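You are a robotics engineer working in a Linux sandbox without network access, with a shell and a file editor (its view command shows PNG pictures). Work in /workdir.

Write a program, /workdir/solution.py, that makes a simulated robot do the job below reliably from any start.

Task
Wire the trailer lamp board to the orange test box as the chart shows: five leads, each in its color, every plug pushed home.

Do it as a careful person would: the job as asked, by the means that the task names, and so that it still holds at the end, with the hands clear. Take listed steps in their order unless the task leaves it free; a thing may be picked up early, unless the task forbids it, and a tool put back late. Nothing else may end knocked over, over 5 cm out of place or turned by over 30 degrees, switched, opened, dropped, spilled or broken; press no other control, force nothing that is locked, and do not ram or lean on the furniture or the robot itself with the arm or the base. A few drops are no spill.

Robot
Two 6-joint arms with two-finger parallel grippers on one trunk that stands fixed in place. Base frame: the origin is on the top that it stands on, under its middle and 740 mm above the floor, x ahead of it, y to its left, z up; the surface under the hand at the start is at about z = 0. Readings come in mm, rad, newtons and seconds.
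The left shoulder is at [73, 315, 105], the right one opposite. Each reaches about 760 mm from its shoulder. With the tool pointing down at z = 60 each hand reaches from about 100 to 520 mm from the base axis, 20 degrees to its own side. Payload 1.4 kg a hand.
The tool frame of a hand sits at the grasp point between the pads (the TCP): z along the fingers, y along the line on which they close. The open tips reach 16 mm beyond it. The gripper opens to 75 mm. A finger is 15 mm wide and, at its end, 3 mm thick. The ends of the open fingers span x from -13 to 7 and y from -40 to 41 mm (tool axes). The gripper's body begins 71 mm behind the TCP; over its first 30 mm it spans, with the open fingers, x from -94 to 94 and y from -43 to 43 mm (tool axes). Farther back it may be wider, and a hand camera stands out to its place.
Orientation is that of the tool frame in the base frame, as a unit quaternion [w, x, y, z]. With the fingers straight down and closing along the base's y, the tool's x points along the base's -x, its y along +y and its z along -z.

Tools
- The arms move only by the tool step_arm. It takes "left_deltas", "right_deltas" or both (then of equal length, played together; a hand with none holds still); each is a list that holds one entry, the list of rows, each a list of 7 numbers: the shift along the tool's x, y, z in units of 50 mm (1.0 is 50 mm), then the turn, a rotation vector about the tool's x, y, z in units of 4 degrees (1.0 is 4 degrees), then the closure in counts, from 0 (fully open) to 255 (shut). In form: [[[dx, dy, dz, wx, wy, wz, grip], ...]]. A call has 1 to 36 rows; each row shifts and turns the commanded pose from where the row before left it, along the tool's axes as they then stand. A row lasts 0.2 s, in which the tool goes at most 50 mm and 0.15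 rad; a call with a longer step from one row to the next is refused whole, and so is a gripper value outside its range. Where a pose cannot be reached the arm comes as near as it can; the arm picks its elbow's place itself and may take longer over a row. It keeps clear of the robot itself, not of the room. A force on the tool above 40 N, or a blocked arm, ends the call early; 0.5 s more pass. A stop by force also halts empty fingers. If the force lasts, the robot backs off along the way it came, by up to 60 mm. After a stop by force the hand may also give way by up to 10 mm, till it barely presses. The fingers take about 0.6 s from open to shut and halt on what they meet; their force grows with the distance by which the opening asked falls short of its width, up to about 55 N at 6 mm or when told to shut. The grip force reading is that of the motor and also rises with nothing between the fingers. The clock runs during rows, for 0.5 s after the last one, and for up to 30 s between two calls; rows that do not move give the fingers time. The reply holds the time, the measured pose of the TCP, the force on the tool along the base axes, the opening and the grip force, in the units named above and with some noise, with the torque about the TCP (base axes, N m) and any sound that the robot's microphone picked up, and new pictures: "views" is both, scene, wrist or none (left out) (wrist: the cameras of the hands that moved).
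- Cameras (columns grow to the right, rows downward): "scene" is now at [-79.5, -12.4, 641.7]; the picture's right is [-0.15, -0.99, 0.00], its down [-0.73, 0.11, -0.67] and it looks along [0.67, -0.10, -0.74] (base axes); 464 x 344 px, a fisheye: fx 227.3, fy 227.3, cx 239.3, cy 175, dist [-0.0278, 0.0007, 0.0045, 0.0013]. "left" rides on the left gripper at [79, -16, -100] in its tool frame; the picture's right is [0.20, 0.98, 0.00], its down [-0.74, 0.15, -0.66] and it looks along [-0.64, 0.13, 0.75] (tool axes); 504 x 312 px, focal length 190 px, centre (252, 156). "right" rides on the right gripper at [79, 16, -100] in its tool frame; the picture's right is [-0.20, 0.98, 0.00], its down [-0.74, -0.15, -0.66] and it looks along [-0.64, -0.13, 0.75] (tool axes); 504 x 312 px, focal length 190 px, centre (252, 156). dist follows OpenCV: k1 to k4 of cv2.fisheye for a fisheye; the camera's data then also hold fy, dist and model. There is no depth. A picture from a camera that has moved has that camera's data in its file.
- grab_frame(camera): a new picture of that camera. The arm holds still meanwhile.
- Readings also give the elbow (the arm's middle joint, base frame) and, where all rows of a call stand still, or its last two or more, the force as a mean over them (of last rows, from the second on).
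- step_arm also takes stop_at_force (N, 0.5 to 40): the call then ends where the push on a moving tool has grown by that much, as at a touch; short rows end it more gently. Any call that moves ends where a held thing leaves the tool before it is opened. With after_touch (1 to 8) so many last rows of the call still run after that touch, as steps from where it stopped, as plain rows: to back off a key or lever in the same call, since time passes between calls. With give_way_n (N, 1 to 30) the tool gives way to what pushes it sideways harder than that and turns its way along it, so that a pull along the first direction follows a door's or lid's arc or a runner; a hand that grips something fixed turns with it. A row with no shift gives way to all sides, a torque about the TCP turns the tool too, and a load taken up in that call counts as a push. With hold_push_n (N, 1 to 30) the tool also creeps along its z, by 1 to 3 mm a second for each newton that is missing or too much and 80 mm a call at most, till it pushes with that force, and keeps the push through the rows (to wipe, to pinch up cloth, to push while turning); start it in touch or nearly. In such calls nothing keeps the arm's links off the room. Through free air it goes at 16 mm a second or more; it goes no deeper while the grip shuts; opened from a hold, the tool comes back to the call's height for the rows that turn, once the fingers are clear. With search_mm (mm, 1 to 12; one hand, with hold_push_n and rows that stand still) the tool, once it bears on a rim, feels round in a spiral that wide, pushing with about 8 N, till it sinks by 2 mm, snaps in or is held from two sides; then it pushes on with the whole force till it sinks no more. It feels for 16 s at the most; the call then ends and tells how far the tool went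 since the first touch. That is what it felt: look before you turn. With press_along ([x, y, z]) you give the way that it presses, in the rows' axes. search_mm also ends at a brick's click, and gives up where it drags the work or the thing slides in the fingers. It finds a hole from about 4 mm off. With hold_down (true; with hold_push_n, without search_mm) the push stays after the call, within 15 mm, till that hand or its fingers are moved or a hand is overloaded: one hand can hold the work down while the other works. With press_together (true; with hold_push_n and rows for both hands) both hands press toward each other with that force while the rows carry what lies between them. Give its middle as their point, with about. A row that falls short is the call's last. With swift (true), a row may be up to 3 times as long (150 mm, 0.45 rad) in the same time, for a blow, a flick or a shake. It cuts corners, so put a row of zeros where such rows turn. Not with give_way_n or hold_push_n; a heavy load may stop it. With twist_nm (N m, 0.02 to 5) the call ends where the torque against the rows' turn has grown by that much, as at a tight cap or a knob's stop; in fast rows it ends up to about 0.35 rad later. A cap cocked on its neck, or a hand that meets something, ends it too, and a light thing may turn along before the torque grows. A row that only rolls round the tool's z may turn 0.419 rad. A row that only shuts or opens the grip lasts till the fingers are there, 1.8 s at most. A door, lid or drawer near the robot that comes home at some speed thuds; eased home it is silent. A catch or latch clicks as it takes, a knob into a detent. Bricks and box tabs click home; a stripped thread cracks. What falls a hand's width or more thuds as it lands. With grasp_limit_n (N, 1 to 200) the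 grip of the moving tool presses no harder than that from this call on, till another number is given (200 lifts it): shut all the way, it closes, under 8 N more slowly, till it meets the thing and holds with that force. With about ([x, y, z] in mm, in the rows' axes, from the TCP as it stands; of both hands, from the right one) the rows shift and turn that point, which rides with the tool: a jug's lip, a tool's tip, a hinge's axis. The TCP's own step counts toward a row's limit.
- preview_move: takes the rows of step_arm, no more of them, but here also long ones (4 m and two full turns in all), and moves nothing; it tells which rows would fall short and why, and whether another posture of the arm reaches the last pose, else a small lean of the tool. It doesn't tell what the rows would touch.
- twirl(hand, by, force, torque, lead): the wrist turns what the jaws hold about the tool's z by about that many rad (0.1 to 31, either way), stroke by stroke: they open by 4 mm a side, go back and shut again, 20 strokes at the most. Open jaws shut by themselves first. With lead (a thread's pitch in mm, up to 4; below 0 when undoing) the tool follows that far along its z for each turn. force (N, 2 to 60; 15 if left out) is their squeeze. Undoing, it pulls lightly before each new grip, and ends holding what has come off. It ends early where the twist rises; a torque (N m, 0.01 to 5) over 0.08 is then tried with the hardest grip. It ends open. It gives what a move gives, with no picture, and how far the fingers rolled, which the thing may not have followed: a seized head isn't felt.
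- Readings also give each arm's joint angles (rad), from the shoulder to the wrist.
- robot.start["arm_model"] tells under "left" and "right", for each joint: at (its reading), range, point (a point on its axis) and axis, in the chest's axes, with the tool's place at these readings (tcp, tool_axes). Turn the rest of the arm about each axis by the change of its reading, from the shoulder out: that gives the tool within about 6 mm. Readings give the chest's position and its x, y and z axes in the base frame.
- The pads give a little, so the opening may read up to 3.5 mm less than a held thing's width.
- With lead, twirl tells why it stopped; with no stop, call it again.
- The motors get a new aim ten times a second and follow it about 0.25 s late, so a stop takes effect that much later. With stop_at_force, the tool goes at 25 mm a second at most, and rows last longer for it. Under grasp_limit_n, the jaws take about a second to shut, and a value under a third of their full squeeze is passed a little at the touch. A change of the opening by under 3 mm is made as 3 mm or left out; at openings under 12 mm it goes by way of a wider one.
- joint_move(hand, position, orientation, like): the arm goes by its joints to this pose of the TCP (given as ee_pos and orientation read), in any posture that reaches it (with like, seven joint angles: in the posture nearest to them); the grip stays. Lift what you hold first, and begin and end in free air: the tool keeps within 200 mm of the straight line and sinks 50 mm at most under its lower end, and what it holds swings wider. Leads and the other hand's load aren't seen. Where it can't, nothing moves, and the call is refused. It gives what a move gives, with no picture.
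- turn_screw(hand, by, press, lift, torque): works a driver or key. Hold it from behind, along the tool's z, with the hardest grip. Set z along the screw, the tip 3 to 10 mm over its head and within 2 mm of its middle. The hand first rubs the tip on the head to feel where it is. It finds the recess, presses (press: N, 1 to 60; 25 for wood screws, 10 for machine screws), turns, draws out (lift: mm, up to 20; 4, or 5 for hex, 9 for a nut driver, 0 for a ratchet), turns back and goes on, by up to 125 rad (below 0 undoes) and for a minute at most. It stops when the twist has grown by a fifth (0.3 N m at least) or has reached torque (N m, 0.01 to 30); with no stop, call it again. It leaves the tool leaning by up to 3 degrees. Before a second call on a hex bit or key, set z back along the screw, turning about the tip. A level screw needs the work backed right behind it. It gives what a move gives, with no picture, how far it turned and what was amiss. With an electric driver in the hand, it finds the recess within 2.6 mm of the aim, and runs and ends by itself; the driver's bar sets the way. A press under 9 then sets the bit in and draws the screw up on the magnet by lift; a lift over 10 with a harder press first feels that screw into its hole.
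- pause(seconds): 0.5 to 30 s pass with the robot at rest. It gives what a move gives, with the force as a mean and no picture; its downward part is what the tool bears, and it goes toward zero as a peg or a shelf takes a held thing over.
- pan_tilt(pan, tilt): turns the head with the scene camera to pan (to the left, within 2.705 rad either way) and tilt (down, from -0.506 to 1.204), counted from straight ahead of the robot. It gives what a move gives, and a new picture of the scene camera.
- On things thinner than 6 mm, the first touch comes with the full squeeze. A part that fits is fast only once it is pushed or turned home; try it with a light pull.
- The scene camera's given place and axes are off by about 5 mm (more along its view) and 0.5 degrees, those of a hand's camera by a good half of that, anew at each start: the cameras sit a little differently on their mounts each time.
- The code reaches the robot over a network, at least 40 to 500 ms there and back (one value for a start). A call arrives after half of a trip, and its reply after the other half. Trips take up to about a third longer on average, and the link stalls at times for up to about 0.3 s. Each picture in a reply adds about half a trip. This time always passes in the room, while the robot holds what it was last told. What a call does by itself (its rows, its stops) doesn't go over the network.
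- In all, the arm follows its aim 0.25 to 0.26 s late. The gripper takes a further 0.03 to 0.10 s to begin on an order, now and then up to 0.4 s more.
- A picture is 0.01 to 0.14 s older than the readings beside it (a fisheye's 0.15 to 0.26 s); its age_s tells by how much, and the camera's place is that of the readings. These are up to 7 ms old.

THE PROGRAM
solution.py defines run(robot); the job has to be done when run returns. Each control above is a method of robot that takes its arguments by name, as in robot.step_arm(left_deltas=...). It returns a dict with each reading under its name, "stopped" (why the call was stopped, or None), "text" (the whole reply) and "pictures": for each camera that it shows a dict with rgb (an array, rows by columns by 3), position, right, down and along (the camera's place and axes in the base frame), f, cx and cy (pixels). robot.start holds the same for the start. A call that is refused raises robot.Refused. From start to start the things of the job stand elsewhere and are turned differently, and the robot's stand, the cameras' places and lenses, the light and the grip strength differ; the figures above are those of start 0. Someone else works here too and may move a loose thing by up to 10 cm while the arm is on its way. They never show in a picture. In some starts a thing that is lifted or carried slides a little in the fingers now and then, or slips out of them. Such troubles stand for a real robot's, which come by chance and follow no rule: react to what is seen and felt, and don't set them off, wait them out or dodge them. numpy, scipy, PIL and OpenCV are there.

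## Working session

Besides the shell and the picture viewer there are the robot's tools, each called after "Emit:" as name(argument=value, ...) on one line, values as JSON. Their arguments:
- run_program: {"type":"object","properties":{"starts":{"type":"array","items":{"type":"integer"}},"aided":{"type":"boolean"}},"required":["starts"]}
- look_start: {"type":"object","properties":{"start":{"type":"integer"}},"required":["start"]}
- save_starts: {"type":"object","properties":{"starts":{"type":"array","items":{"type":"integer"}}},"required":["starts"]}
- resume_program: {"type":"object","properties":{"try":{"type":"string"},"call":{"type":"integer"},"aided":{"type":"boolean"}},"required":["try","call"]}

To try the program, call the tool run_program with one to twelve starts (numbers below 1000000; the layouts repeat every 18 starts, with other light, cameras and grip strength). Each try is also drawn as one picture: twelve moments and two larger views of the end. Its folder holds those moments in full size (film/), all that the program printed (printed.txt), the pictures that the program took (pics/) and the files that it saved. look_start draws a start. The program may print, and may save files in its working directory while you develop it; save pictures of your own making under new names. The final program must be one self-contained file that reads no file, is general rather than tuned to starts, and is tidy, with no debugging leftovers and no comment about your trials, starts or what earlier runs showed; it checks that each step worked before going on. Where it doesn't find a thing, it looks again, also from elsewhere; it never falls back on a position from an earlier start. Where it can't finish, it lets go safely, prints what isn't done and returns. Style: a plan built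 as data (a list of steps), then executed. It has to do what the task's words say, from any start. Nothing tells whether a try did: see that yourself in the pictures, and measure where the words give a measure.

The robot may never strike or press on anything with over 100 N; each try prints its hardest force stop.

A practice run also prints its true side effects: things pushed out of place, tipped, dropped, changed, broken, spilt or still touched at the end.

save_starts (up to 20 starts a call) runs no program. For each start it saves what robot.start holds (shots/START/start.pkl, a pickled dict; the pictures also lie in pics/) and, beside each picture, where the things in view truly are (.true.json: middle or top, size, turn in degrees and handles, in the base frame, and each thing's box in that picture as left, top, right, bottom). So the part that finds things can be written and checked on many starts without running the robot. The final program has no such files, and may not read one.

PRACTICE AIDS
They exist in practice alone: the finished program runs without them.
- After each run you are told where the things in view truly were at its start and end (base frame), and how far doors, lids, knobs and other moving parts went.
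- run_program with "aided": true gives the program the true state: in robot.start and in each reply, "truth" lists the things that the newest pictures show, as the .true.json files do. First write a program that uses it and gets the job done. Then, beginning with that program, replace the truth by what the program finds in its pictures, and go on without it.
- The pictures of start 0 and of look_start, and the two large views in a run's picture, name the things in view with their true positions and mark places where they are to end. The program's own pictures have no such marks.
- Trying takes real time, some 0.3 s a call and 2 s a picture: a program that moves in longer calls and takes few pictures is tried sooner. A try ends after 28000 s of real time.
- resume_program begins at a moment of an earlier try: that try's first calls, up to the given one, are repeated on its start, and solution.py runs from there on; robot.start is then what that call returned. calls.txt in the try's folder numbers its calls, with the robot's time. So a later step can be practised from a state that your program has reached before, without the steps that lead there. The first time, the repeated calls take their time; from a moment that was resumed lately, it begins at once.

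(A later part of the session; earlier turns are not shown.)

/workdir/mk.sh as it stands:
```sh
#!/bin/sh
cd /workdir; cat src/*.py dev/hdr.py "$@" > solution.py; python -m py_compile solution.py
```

```bash
cd /workdir && cat src/g_work.py src/h_run.py dev/hdr.py dev/g8.py
```

```text
# ---------------------------------------------------------------- looking for plugs

def viewpoints(bench, hand, spots):
    """Joint angles from which a hand's camera looks down on the bench, and which of some spots it then sees well."""
    x = RANDOM.uniform([130, -1.9, 100, -0.7, 0.0, -1.9], [620, 1.9, 210, 0.7, 1.0, 1.9], (5000, 6))
    position = hand.chain.base + np.c_[x[:, 0] * np.cos(x[:, 1]), x[:, 0] * np.sin(x[:, 1]), x[:, 2]]
    T = leaning(position, x[:, 1] + x[:, 3], x[:, 4], x[:, 5])
    q, room = hand.joints(T)
    q, T = q[room > 0.15], T[room > 0.15]
    good = (bench.clearance(hand, q) > 40) & (bench.apart(hand, q) > 40) & (bench.over_cords(hand, q) > 30)
    q, T = q[good], T[good]
    sight = (T @ hand.mount)[:, None, :3, 3] - spots
    return q, in_clear_view(hand, T, spots) & (size(sight) < 300) & (sight[..., 2] > 0.68 * size(sight))


def scan(bench, spots, weights, most):
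    """Yields pictures, each with its hand, that cover the likeliest spots first."""
    weights = weights.copy()
    for _ in range(most):
        hand = min(bench.hands, key=lambda hand: size(spots[weights.argmax()] - hand.chain.base))
        bench.park(bench.other(hand))
        q, sees = viewpoints(bench, hand, spots)
        best = np.argmax(sees @ weights / (1 + 0.15 * size(q - hand.q)))
        weights[weights.argmax()] *= 0.5
        weights[sees[best]] *= 0.05
        bench.travel(hand, q[best])
        yield hand, hand.look()


def loose_plugs(bench, hand, picture, colour):
    """The plugs of a colour that lie on the table or on a panel, each with its score."""
    sight, found = PlugSight(picture, colour, hand.table), []
    for score, plug in sight.lying():
        if bench.off_panels(middle(plug)) > 3 and size(middle(plug) - hand.chain.base) < 640:
            found.append((score, plug))
    note('look', hand, sight, *[plug for _, plug in found])  #dev
    return found


def bench_spots(bench):
    spots = level_grid(RADIUS, (60, -700), (600, 900), 35).reshape(-1, 3)
    reach = np.min([size(spots - hand.chain.base) for hand in bench.hands], 0)
    return spots[(reach > 110) & (reach < 590) & (bench.off_panels(spots) > 10)]


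def survey_leads(bench):
    """Notes where each lead's plugs lie."""
    spots, best = bench_spots(bench), {}
    aside = np.abs(spots[:, 1] - bench.box.place[1])
    weights = np.exp(-((aside - 420) / 190) ** 4 - ((spots[:, 0] - 350) / 220) ** 4)
    for hand in bench.hands:
        own = (spots[:, 1] > bench.box.place[1]) == (hand is bench.left)
        for viewer, picture in scan(bench, spots[own], weights[own], 3):
            for colour in COLOURS:
                for score, plug in loose_plugs(bench, viewer, picture, colour):
                    if score > best.get(colour, 0):
                        best[colour], bench.last_seen[colour] = score, middle(plug)
    say('survey', {c: (round(best[c], 2), bench.last_seen[c][:2].round().tolist()) for c in best})  #dev


def crowding(hand, picture, plug, by_pin):
    """The share of the place where the fingers would close on a plug that cords and other plugs take up."""
    level = pose(plug[:3, 3]) @ about(2, np.arctan2(plug[1, 2], plug[0, 2]))
    along, across = (np.arange(3, 18, 2), np.arange(5, 15, 2)) if by_pin else (np.arange(-32, -9, 2), np.arange(10, 18, 2))
    pixels = picture.project(apply(level, [[a, side * b, -2] for a in along for b in across for side in (1, -1)]))
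    return np.max([sample(likeness(picture.rgb, colour, hand.table), pixels[None]) for colour in COLOURS], 0).mean()


def find_plug(bench, colour):
    """A loose plug of a colour, with the hand and the hand's pose that take it best."""
    spots = bench_spots(bench)
    weights = 0.01 + np.exp(-(size(spots - bench.last_seen.get(colour, spots.mean(0))) / 130) ** 2)
    ways = []
    for count, (viewer, picture) in enumerate(scan(bench, spots, weights, 10)):
        for score, plug in loose_plugs(bench, viewer, picture, colour):
            for hand in bench.hands:
                cost, T = plan_pick(bench, hand, plug, hand is bench.right)
                cost += 30 * crowding(viewer, picture, plug, hand is bench.right) + 40 * short(score, 0.5) + 3 * (hand is bench.left)
                ways.append((cost, hand, plug, T))
        if ways and min(way[0] for way in ways) < 12 + 3 * count:
            say('found', colour, 'views', count + 1, 'costs', np.sort([way[0] for way in ways])[:4])  #dev
            return min(ways, key=lambda way: way[0])[1:]
    raise Trouble(f"no {colour} plug is seen where it can be taken")


# ---------------------------------------------------------------- handling plugs

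def between_pads(hand, plug):
    """The hold that closing the fingers on a plug gives."""
    local = inv(hand.pose) @ plug
    return pose(local[:3, 3] * [1, 0, 1]) @ about(1, angle_of(local))


def measure_hold(hand, colour):
    """Updates how the plug sits between the pads, if the camera shows it."""
    sight, guess = hand.sight(colour), hand.pose @ hand.hold
    plug, score = fit_plug([sight], guess, (2.5, 0.4, 2.5, 0.01, 0.04, 0))
    if score < 0.3:
        plug, score = fit_plug([sight], guess, (6, 0.4, 6, 0.01, 0.2, 0))
    note('hold', hand, sight, plug)  #dev
    say('   hold', hand.side, 'score', round(score, 2), 'off', (inv(guess) @ plug)[:3, 3], 'angle', np.degrees([angle_of(hand.hold), angle_of(inv(hand.pose) @ plug)]), hand.opening)  #dev
    if score > 0.3:
        hand.hold = inv(hand.pose) @ plug


def grips(hand, by_pin):
    return 0.8 < hand.opening < 4.5 if by_pin else 9.5 < hand.opening < 13.8


def pick(bench, hand, colour, plug, T):
    """Takes a plug off the table: the right hand by the pin, the left by the sleeve."""
    by_pin = hand is bench.right
    say('pick', colour, hand.side, plug[:3, 3], plug[:2, 2], 'angle', np.degrees(angle_of(inv(T) @ plug)).round(), 'tilt', np.degrees(T[2, 1]).round())  #dev
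    bench.last_seen[colour] = middle(plug)
    bench.park(bench.other(hand))
    hand.open_to(30)
    bench.travel(hand, hand.joints(raised(T, 45))[0])
    link = inv(plug) @ T
    for height in (14, 4):
        sight = hand.sight(colour)
        seen, score = fit_plug([sight], plug, (0, 4, 4, 0.1, 0, 0), pull=0.002)
        note('pick', hand, sight, seen)  #dev
        say('   seen', round(score, 2), (inv(plug) @ seen)[:3, 3])  #dev
        if score < 0.3:
            raise Trouble(f"the {colour} plug is no longer where it was seen")
        plug = seen
        hand.line(raised(plug @ link, height))
    hand.open_to(18 if by_pin else 24)
    tips = [[x, side * (hand.opening / 2 + 3), 15.3] for x in (-5.7, 6.1) for side in (1, -1)]
    for _ in range(3):
        hand.settle(raised(plug @ link, 4))
        hand.press(raised(plug @ link, -2), 1.5)
        eye, rise = sight.picture.camera[:3, 3], apply(hand.pose, tips)[:, 2].min() + 0.8 + RADIUS - plug[2, 3]
        plug = pose((plug[:3, 3] - eye) * np.clip(rise, -6, 6) / (plug[2, 3] - eye[2])) @ plug
        miss = (inv(plug) @ hand.pose @ inv(link))[:3, 3]
        say('   down', 'rise', rise.round(1), 'miss', miss)  #dev
        if abs(miss[2]) < (1.7 if by_pin else 3) and abs(miss[1]) < 4:
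            break
        hand.line(raised(hand.pose, 5), free=False)
    else:
        hand.press(raised(plug @ link, -2), 1.5)
    hold = between_pads(hand, plug)
    hand.open_to(0)
    say('   closed', hand.opening)  #dev
    if not grips(hand, by_pin):
        raise Trouble(f"the {hand.side} hand missed the {colour} plug")
    hand.hold = hold
    hand.line(raised(plug @ link, 45))
    if not by_pin or angle_of(hold) < 0:
        measure_hold(hand, colour)


def hand_over(bench, giver, colour, place):
    """Passes a plug to the other hand: the right takes it by the pin, the left by the sleeve from behind."""
    taker, by_pin = bench.other(giver), giver is bench.left
    holds = [hold_across(rad(angle), True, 9)[0] for angle in (-100, 115)] if by_pin else [hold_behind(rad(25))]
    openings = (24, 26) if by_pin else (14, 34)
    given, hold, roll = plan_meeting(bench, giver, holds, place, openings)
    link = about(2, roll) @ inv(hold)
    bench.park(taker)
    bench.travel(giver, giver.joints(given)[0], pace=22)
    for _ in range(3):
        taker.open_to(openings[1])
        giver.note(taker.reply)
        if not grips(giver, not by_pin):
            raise Trouble(f"the {colour} plug slipped out of the {giver.side} hand")
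        sights, plug = [], giver.pose @ giver.hold
        bench.travel(taker, taker.joints(backed(plug @ link, 50))[0])
        for distance in (12, 0):
            expected = giver.pose @ giver.hold
            sights.append(taker.sight(colour))
            plug, score = fit_plug(sights, expected, (3, 3, 3, 0.05, 0.05, 0))
            if score < 0.3:
                plug, score = fit_plug(sights, expected, (7, 7, 7, 0.2, 0.2, 0))
            note('take', taker, sights[-1], plug)  #dev
            say('   seen', round(score, 2), (inv(expected) @ plug)[:3, 3], np.degrees(turn_of(inv(expected) @ plug)))  #dev
            plug = plug if score > 0.25 else expected
            taker.line(backed(plug @ link, distance))
        taker.settle(plug @ link)
        taken = between_pads(taker, plug)
        taker.open_to(0)
        say('   closed', taker.opening)  #dev
        if grips(taker, by_pin):
            break
        taker.open_to(openings[1])
        taker.line(backed(taker.pose, 50))
    else:
        raise Trouble(f"the {taker.side} hand can't take the {colour} plug over")
    giver.open_to(openings[0])
    giver.hold, taker.hold = None, taken
    giver.line(backed(giver.pose, 45))
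    if not by_pin or angle_of(taken) < 0:
        measure_hold(taker, colour)
    bench.park(giver)


def insert(bench, colour, panel, index):
    """Sets the plug that the left hand holds in a socket, pushes it home and lets go."""
    hand, socket = bench.left, panel.sockets()[index]
    turn, top = plan_insertion(bench, hand, hand.hold, socket)
    tip = apply(hand.hold, [0, 0, PIN])

    def over(height, aside=0):
        return upright(socket + aside + (PIN + height) * UP, turn) @ inv(hand.hold)

    bench.travel(hand, hand.joints(over(top - PIN))[0], pace=22)
    hand.line(over(30), pace=20)
    for height in (6, 2):
        sight = hand.sight(colour)
        centre, share = fit_ring(sight.picture, socket)
        note('hover', hand, sight, hand.pose @ hand.hold)  #dev
        say('   socket', (centre - socket)[:2], round(share, 2))  #dev
        if share > 0.5:
            socket = centre
        hand.line(over(height))
    for attempt in range(10):
        if attempt > 2:
            aside = 10 * about(2, 2.4 * attempt)[:3, 0]
            hand.line(over(6, aside))
            hand.line(over(1, aside))
        hand.settle(over(1.5), tip)
        hand.press(over(-3), 4, tip)
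        depth = panel.height - apply(hand.pose, tip)[2]
        say('   sunk', round(depth, 1), (apply(hand.pose, tip) - socket)[:2], np.array(hand.reply['left_ft_force']))  #dev
        if depth > 5.5:
            break
        sight = hand.sight(colour)
        centre, share = fit_ring(sight.picture, socket + (apply(hand.pose, tip) - socket) * UP)
        note('touch', hand, sight, hand.pose @ hand.hold)  #dev
        say('   socket', (centre - socket)[:2], round(share, 2))  #dev
        if share > 0.5 and size((centre - socket)[:2]) < 6:
            socket = np.r_[centre[:2], socket[2]]
        hand.line(over(3), free=False)
    else:
        hand.line(over(top - PIN), pace=20)
        raise Trouble(f"the {colour} plug doesn't enter its socket")
    socket = np.r_[apply(hand.pose, tip)[:2], socket[2]]
    hand.snapped = False
    for force in (8, 15, 22):
        hand.press(over(-PIN), force, tip)
        say('   pushed', force, hand.snapped, (hand.pose @ hand.hold)[:3, 3] - socket, np.array(hand.reply['left_ft_force']))  #dev
        if hand.snapped:
            break
    hand.press(over(-PIN), 0, tip)
    say('   eased', (hand.pose @ hand.hold)[:3, 3] - socket)  #dev
    if not hand.snapped:
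        hand.line(over(top - PIN))
        raise Trouble(f"the {colour} plug doesn't snap home")
    leave = over(top - PIN)
    hand.open_to(28)
    hand.hold = None
    bench.plugged[panel, index] = colour
    hand.line(backed(hand.pose, 30))
    note('after', hand, hand.sight(colour), upright(socket))  #dev
    say('   truth', [(t['centre'], t['tilt']) for t in hand.reply.get('truth') or [] if t['name'] == colour + ' bullet plug'])  #dev
    hand.line(leave, pace=20)


def let_go(bench, colour):
    """Lays down what a hand still holds on the lead's side of the table, and brings both hands to rest."""
    for hand in bench.hands:
        hand.send(np.zeros((1, 6)))
        if hand.hold is None or hand.opening < 0.8:
            hand.hold = None
            hand.open_to(30)
            with suppress(Trouble):
                hand.line(backed(hand.pose, 40))
            bench.park(hand)
    for hand in bench.hands:
        if hand.hold is not None:
            side = np.sign(bench.last_seen[colour][1] - bench.box.place[1])
            spot = np.array([bench.box.place[0] - 30, bench.box.place[1] + side * 270, 45])
            outward = np.arctan2(*(spot - hand.chain.base)[1::-1])
            q, room = hand.joints(leaning(spot, outward, rad(np.arange(10, 70, 5))))
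            bench.travel(hand, q[np.argmax(room > 0.1)])
            hand.hold = None
            hand.open_to(30)
            bench.park(hand)


def connect(bench, colour, panel, label):
    """Brings a loose plug of a colour home in the socket with a label."""
    hand, plug, T = find_plug(bench, colour)
    pick(bench, hand, colour, plug, T)
    x, y, _ = bench.box.place
    place = np.array([x - 30, y + np.clip(plug[1, 3] - y, -170, 170), 190])
    if hand is bench.left:
        hand_over(bench, bench.left, colour, place)
    hand_over(bench, bench.right, colour, place)
    save(bench, f'passed{len(LOG)}')  #dev
    insert(bench, colour, panel, panel.labels.index(label))
    save(bench, f'done{len(LOG)}')  #dev


# ---------------------------------------------------------------- the job

CHART = {"white": "GROUND", "brown": "TAIL", "yellow": "LEFT", "green": "RIGHT", "blue": "BACKUP"}


def make_plan(bench):
    """Steps of (colour, panel, label): the right side first, near leads before those under their loops, near sockets first."""
    places = {colour: bench.last_seen.get(colour, np.array([900, 900, 0])) for colour in CHART}
    steps = []
    for colour in sorted(CHART, key=lambda colour: (places[colour][1] > bench.box.place[1], places[colour][0])):
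        label = CHART[colour]
        panels = sorted(bench.panels, key=lambda panel: abs(panel.sockets()[panel.labels.index(label), 1] - places[colour][1]))
        steps += [(colour, panel, label) for panel in panels]
    return steps


def execute(bench, steps):
    for colour, panel, label in steps:
        for _ in range(3):
            if (panel, panel.labels.index(label)) in bench.plugged:
                break
            say('STEP', colour, panel.name, round(bench.left.reply['time_s']))  #dev
            try:
                connect(bench, colour, panel, label)
            except Trouble as trouble:
                say('TROUBLE', trouble)  #dev
                let_go(bench, colour)

import pickle, os, time, traceback
np.set_printoptions(precision=1, suppress=True, linewidth=220)
OUT = open('out.txt', 'w') if 'runs' in os.getcwd() else None
def say(*a): print(f'[{len(LOG)}]', *a, file=OUT, flush=True)
LOG = []; STORE = {}; TRACE = []
class Spy:
    def __init__(s, robot): s.r = robot; s.start = robot.start; s.Refused = robot.Refused; STORE['start'] = robot.start; s.truth = {}
    def __getattr__(s, name):
        def call(**k):
            r = getattr(s.r, name)(**k)
            LOG.append(dict(r, call=name, args={a: b for a, b in k.items() if 'deltas' not in a}))
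            extra = [l for l in r['text'].split('\n') if l and not l.startswith(('left_', 'right_', 'chest', 'head pan', 'time_s')) and 'joints allow' not in l]
            if name in ('step_arm', 'joint_move') and extra: say('   robot:', name, ' | '.join(extra)[:400])
            return r
        return call
def dump(bench=None):
    for k in list(STORE):
        if k == 'views': STORE[k] = [(s, p.__dict__, r) for s, p, r in STORE[k]]
    pickle.dump(dict(STORE, log=LOG), open('log.pkl', 'wb'))
def save(bench, name):
    pickle.dump(dict(n=len(LOG), hands=[{k: getattr(h, k) for k in ('offsets', 'foot', 'q', 'mount', 'aim', 'heading', 'bias', 'grip', 'hold', 'table')} for h in bench.hands], places=[p.place for p in bench.panels], last_seen=bench.last_seen, plugged=[(bench.panels.index(p), i, c) for (p, i), c in bench.plugged.items()]), open(name + '.pkl', 'wb'))
def restore(bench, path):
    d = pickle.load(open(path, 'rb'))
    for h, s in zip(bench.hands, d['hands']): h.__dict__.update(s)
    for p, s in zip(bench.panels, d['places']): p.place = s
    bench.last_seen = d.get('last_seen', {})
    bench.plugged = {(bench.panels[p], i): c for p, i, c in d.get('plugged', [])}
def note(tag, hand, sight, *plugs):
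    p = sight.picture
    STORE.setdefault('notes', []).append(dict(n=len(LOG), tag=tag, side=hand.side, pic=p.__dict__, plugs=plugs, pose=hand.pose, truth=hand.reply.get('truth')))
def resumed(robot, run, name):
    d = f'/workdir/runs/{run}/'
    spy = Spy(robot); now = robot.start; first = pickle.load(open(d + 'log.pkl', 'rb'))['start']
    spy.start = STORE['start'] = first
    relax = Hand.relax; Hand.relax = lambda s: None
    bench = Bench(spy); Hand.relax = relax
    restore(bench, d + name + '.pkl')
    for h in bench.hands: h.note(now)
    return bench
def run(robot):
    try:
        bench=Bench(Spy(robot))
        calibrate(bench); survey_leads(bench); save(bench,'cal')
        execute(bench,make_plan(bench))
        for h in bench.hands: bench.park(h)
        say('END',len(bench.plugged),bench.left.reply['time_s'],time.process_time())
    except Exception: say(traceback.format_exc())
    finally: dump()
```

```bash
cd /workdir && sed -i 's/cost += 30 \* crowding(viewer, picture, plug, hand is bench.right) + 40 \* short(score, 0.5)/cost += 10 * crowding(viewer, picture, plug, hand is bench.right) + 40 * short(score, 0.42)/' src/g_work.py && ./mk.sh dev/g8.py
```

```text
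(no output)
```

Emit:
run_program(starts=[0,1,2,3], aided=true)

```text
start 0: the program ran to its end; ended at 1565 s after 711 calls; force stops 0; side effects: tw yellow b is still touched; tw yellow lead is still touched; picture: runs/023_start0/film.png
truly, at the start (base frame, mm): white test lead middle [333.0, 497.0, 2.0]; white bullet plug middle [206.0, 479.0, 7.0], turned 106.0 degrees; white bullet plug middle [215.0, 448.0, 7.0], turned 106.0 degrees; brown test lead middle [335.0, -290.0, 6.0]; brown bullet plug middle [213.0, -320.0, 7.0], turned 109.0 degrees; brown bullet plug middle [223.0, -350.0, 7.0], turned 109.0 degrees; yellow test lead middle [420.0, 562.0, 2.0]; yellow bullet plug middle [293.0, 551.0, 7.0], turned 101.0 degrees; yellow bullet plug middle [299.0, 521.0, 7.0], turned 109.0 degrees; green test lead middle [486.0, -372.0, 2.0]; green bullet plug middle [382.0, -298.0, 7.0], turned 62.0 degrees; green bullet plug middle [367.0, -326.0, 6.0], turned 62.0 degrees; blue test lead middle [537.0, 323.0, 2.0]; trailer lamp board middle [368.0, 38.0, 46.0], turned -89.0 degrees; wiring chart middle [545.0, 32.0, 133.0], turned -90.0 degrees; five way test box middle [220.0, 40.0, 24.0], turned -90.0 degrees
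truly, at the end (base frame, mm): white test lead middle [295.0, 93.0, 57.0]; white bullet plug middle [350.0, 38.0, 51.0], turned 64.0 degrees; brown test lead middle [276.0, -31.0, 71.0]; brown bullet plug middle [351.0, -32.0, 51.0], turned 138.0 degrees; yellow test lead middle [247.0, 287.0, 22.0]; yellow bullet plug middle [371.0, 355.0, 7.0], turned -57.0 degrees; yellow bullet plug middle [230.0, 301.0, 49.0], turned 86.0 degrees; green test lead middle [272.0, -179.0, 41.0]; green bullet plug middle [222.0, -216.0, 7.0], turned -19.0 degrees; green bullet plug middle [352.0, -112.0, 51.0], turned 109.0 degrees; blue test lead middle [537.0, 321.0, 2.0]; blue bullet plug middle [413.0, 347.0, 7.0], turned 87.0 degrees; blue bullet plug middle [409.0, 333.0, 7.0], turned 79.0 degrees; five way test box middle [220.0, 40.0, 24.0], turned -90.0 degrees; trailer lamp board middle [368.0, 38.0, 46.0], turned -89.0 degrees; wiring chart middle [545.0, 32.0, 133.0], turned -90.0 degrees

start 1: the program ran to its end; ended at 2216 s after 924 calls; force stops 0; side effects: none; picture: runs/023_start1/film.png
truly, at the start (base frame, mm): white test lead middle [458.0, 668.0, 4.0]; white bullet plug middle [332.0, 703.0, 6.0], turned 80.0 degrees; white bullet plug middle [333.0, 668.0, 6.0], turned 81.0 degrees; brown test lead middle [631.0, -245.0, 2.0]; brown bullet plug middle [506.0, -221.0, 6.0], turned 86.0 degrees; brown bullet plug middle [504.0, -253.0, 7.0], turned 86.0 degrees; yellow test lead middle [495.0, 654.0, 5.0]; yellow bullet plug middle [369.0, 632.0, 6.0], turned 105.0 degrees; yellow bullet plug middle [379.0, 603.0, 6.0], turned 104.0 degrees; green test lead middle [449.0, -296.0, 2.0]; green bullet plug middle [324.0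, -330.0, 7.0], turned 125.0 degrees; green bullet plug middle [342.0, -356.0, 7.0], turned 125.0 degrees; blue test lead middle [586.0, 607.0, 2.0]; blue bullet plug middle [470.0, 552.0, 7.0], turned 123.0 degrees; blue bullet plug middle [488.0, 525.0, 7.0], turned 123.0 degrees; trailer lamp board middle [415.0, 142.0, 46.0], turned -89.0 degrees
truly, at the end (base frame, mm): white test lead middle [319.0, 315.0, 42.0]; white bullet plug middle [386.0, 466.0, 7.0], turned -17.0 degrees; white bullet plug middle [282.0, 240.0, 60.0], turned -54.0 degrees; brown test lead middle [447.0, -10.0, 102.0]; brown bullet plug middle [398.0, 71.0, 51.0], turned 147.0 degrees; brown bullet plug middle [380.0, -114.0, 13.0], turned -149.0 degrees; yellow test lead middle [339.0, 284.0, 36.0]; yellow bullet plug middle [186.0, 277.0, 7.0], turned -74.0 degrees; green test lead middle [374.0, 16.0, 86.0]; green bullet plug middle [400.0, -9.0, 51.0], turned 151.0 degrees; green bullet plug middle [282.0, 90.0, 60.0], turned -21.0 degrees; blue test lead middle [350.0, 246.0, 57.0]; five way test box middle [270.0, 140.0, 24.0], turned -90.0 degrees; trailer lamp board middle [415.0, 142.0, 46.0], turned -89.0 degrees

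start 2: the program ran to its end; ended at 2238 s after 1021 calls; force stops 1, the hardest at 41 N; side effects: none; picture: runs/023_start2/film.png
truly, at the start (base frame, mm): white test lead middle [404.0, 593.0, 2.0]; brown test lead middle [454.0, -202.0, 2.0]; brown bullet plug middle [337.0, -151.0, 7.0], turned 73.0 degrees; brown bullet plug middle [328.0, -181.0, 6.0], turned 73.0 degrees; yellow test lead middle [486.0, 670.0, 2.0]; green test lead middle [403.0, -335.0, 2.0]; green bullet plug middle [282.0, -293.0, 7.0], turned 78.0 degrees; green bullet plug middle [276.0, -324.0, 6.0], turned 78.0 degrees; blue test lead middle [510.0, 419.0, 2.0]; blue bullet plug middle [401.0, 487.0, 7.0], turned 65.0 degrees; blue bullet plug middle [388.0, 458.0, 7.0], turned 65.0 degrees; trailer lamp board middle [410.0, 140.0, 46.0], turned -90.0 degrees; five way test box middle [257.0, 140.0, 24.0], turned -90.0 degrees; wiring chart middle [610.0, 138.0, 133.0], turned -90.0 degrees
truly, at the end (base frame, mm): white test lead middle [346.0, 219.0, 67.0]; white bullet plug middle [269.0, 240.0, 60.0], turned -73.0 degrees; brown test lead middle [342.0, 95.0, 65.0]; brown bullet plug middle [269.0, 190.0, 60.0], turned -56.0 degrees; yellow test lead middle [311.0, 365.0, 38.0]; yellow bullet plug middle [241.0, 417.0, 8.0], turned 27.0 degrees; yellow bullet plug middle [392.0, 290.0, 51.0], turned -17.0 degrees; green test lead middle [368.0, 24.0, 78.0]; green bullet plug middle [392.0, -10.0, 51.0], turned 139.0 degrees; green bullet plug middle [269.0, 90.0, 60.0], turned -46.0 degrees; blue test lead middle [428.0, 253.0, 68.0]; five way test box middle [257.0, 140.0, 24.0], turned -90.0 degrees; trailer lamp board middle [410.0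, 140.0, 46.0], turned -90.0 degrees

start 3: the program ran to its end; ended at 2061 s after 906 calls; force stops 2, the hardest at 40 N; side effects: none; picture: runs/023_start3/film.png
truly, at the start (base frame, mm): white test lead middle [407.0, 621.0, 2.0]; white bullet plug middle [288.0, 574.0, 6.0], turned 119.0 degrees; white bullet plug middle [304.0, 546.0, 7.0], turned 119.0 degrees; brown test lead middle [608.0, -166.0, 2.0]; brown bullet plug middle [506.0, -242.0, 7.0], turned 119.0 degrees; yellow test lead middle [478.0, 419.0, 2.0]; yellow bullet plug middle [355.0, 454.0, 7.0], turned 67.0 degrees; green test lead middle [579.0, -403.0, -17.0]; green bullet plug middle [482.0, -328.0, 7.0], turned 57.0 degrees; green bullet plug middle [464.0, -356.0, 7.0], turned 57.0 degrees; blue test lead middle [507.0, 522.0, 2.0]; blue bullet plug middle [386.0, 563.0, 7.0], turned 78.0 degrees; trailer lamp board middle [410.0, 140.0, 46.0], turned -90.0 degrees
truly, at the end (base frame, mm): white test lead middle [307.0, 163.0, 73.0]; brown test lead middle [321.0, 76.0, 85.0]; yellow test lead middle [286.0, 200.0, 100.0]; green test lead middle [324.0, -6.0, 68.0]; blue test lead middle [503.0, 524.0, 2.0]; blue bullet plug middle [380.0, 554.0, 6.0], turned 79.0 degrees; blue bullet plug middle [378.0, 541.0, 6.0], turned 78.0 degrees; five way test box middle [257.0, 144.0, 24.0], turned -85.0 degrees
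```

```bash
cd /workdir && ls runs | tail -5
```

```text
022_start0
023_start0
023_start1
023_start2
023_start3
```

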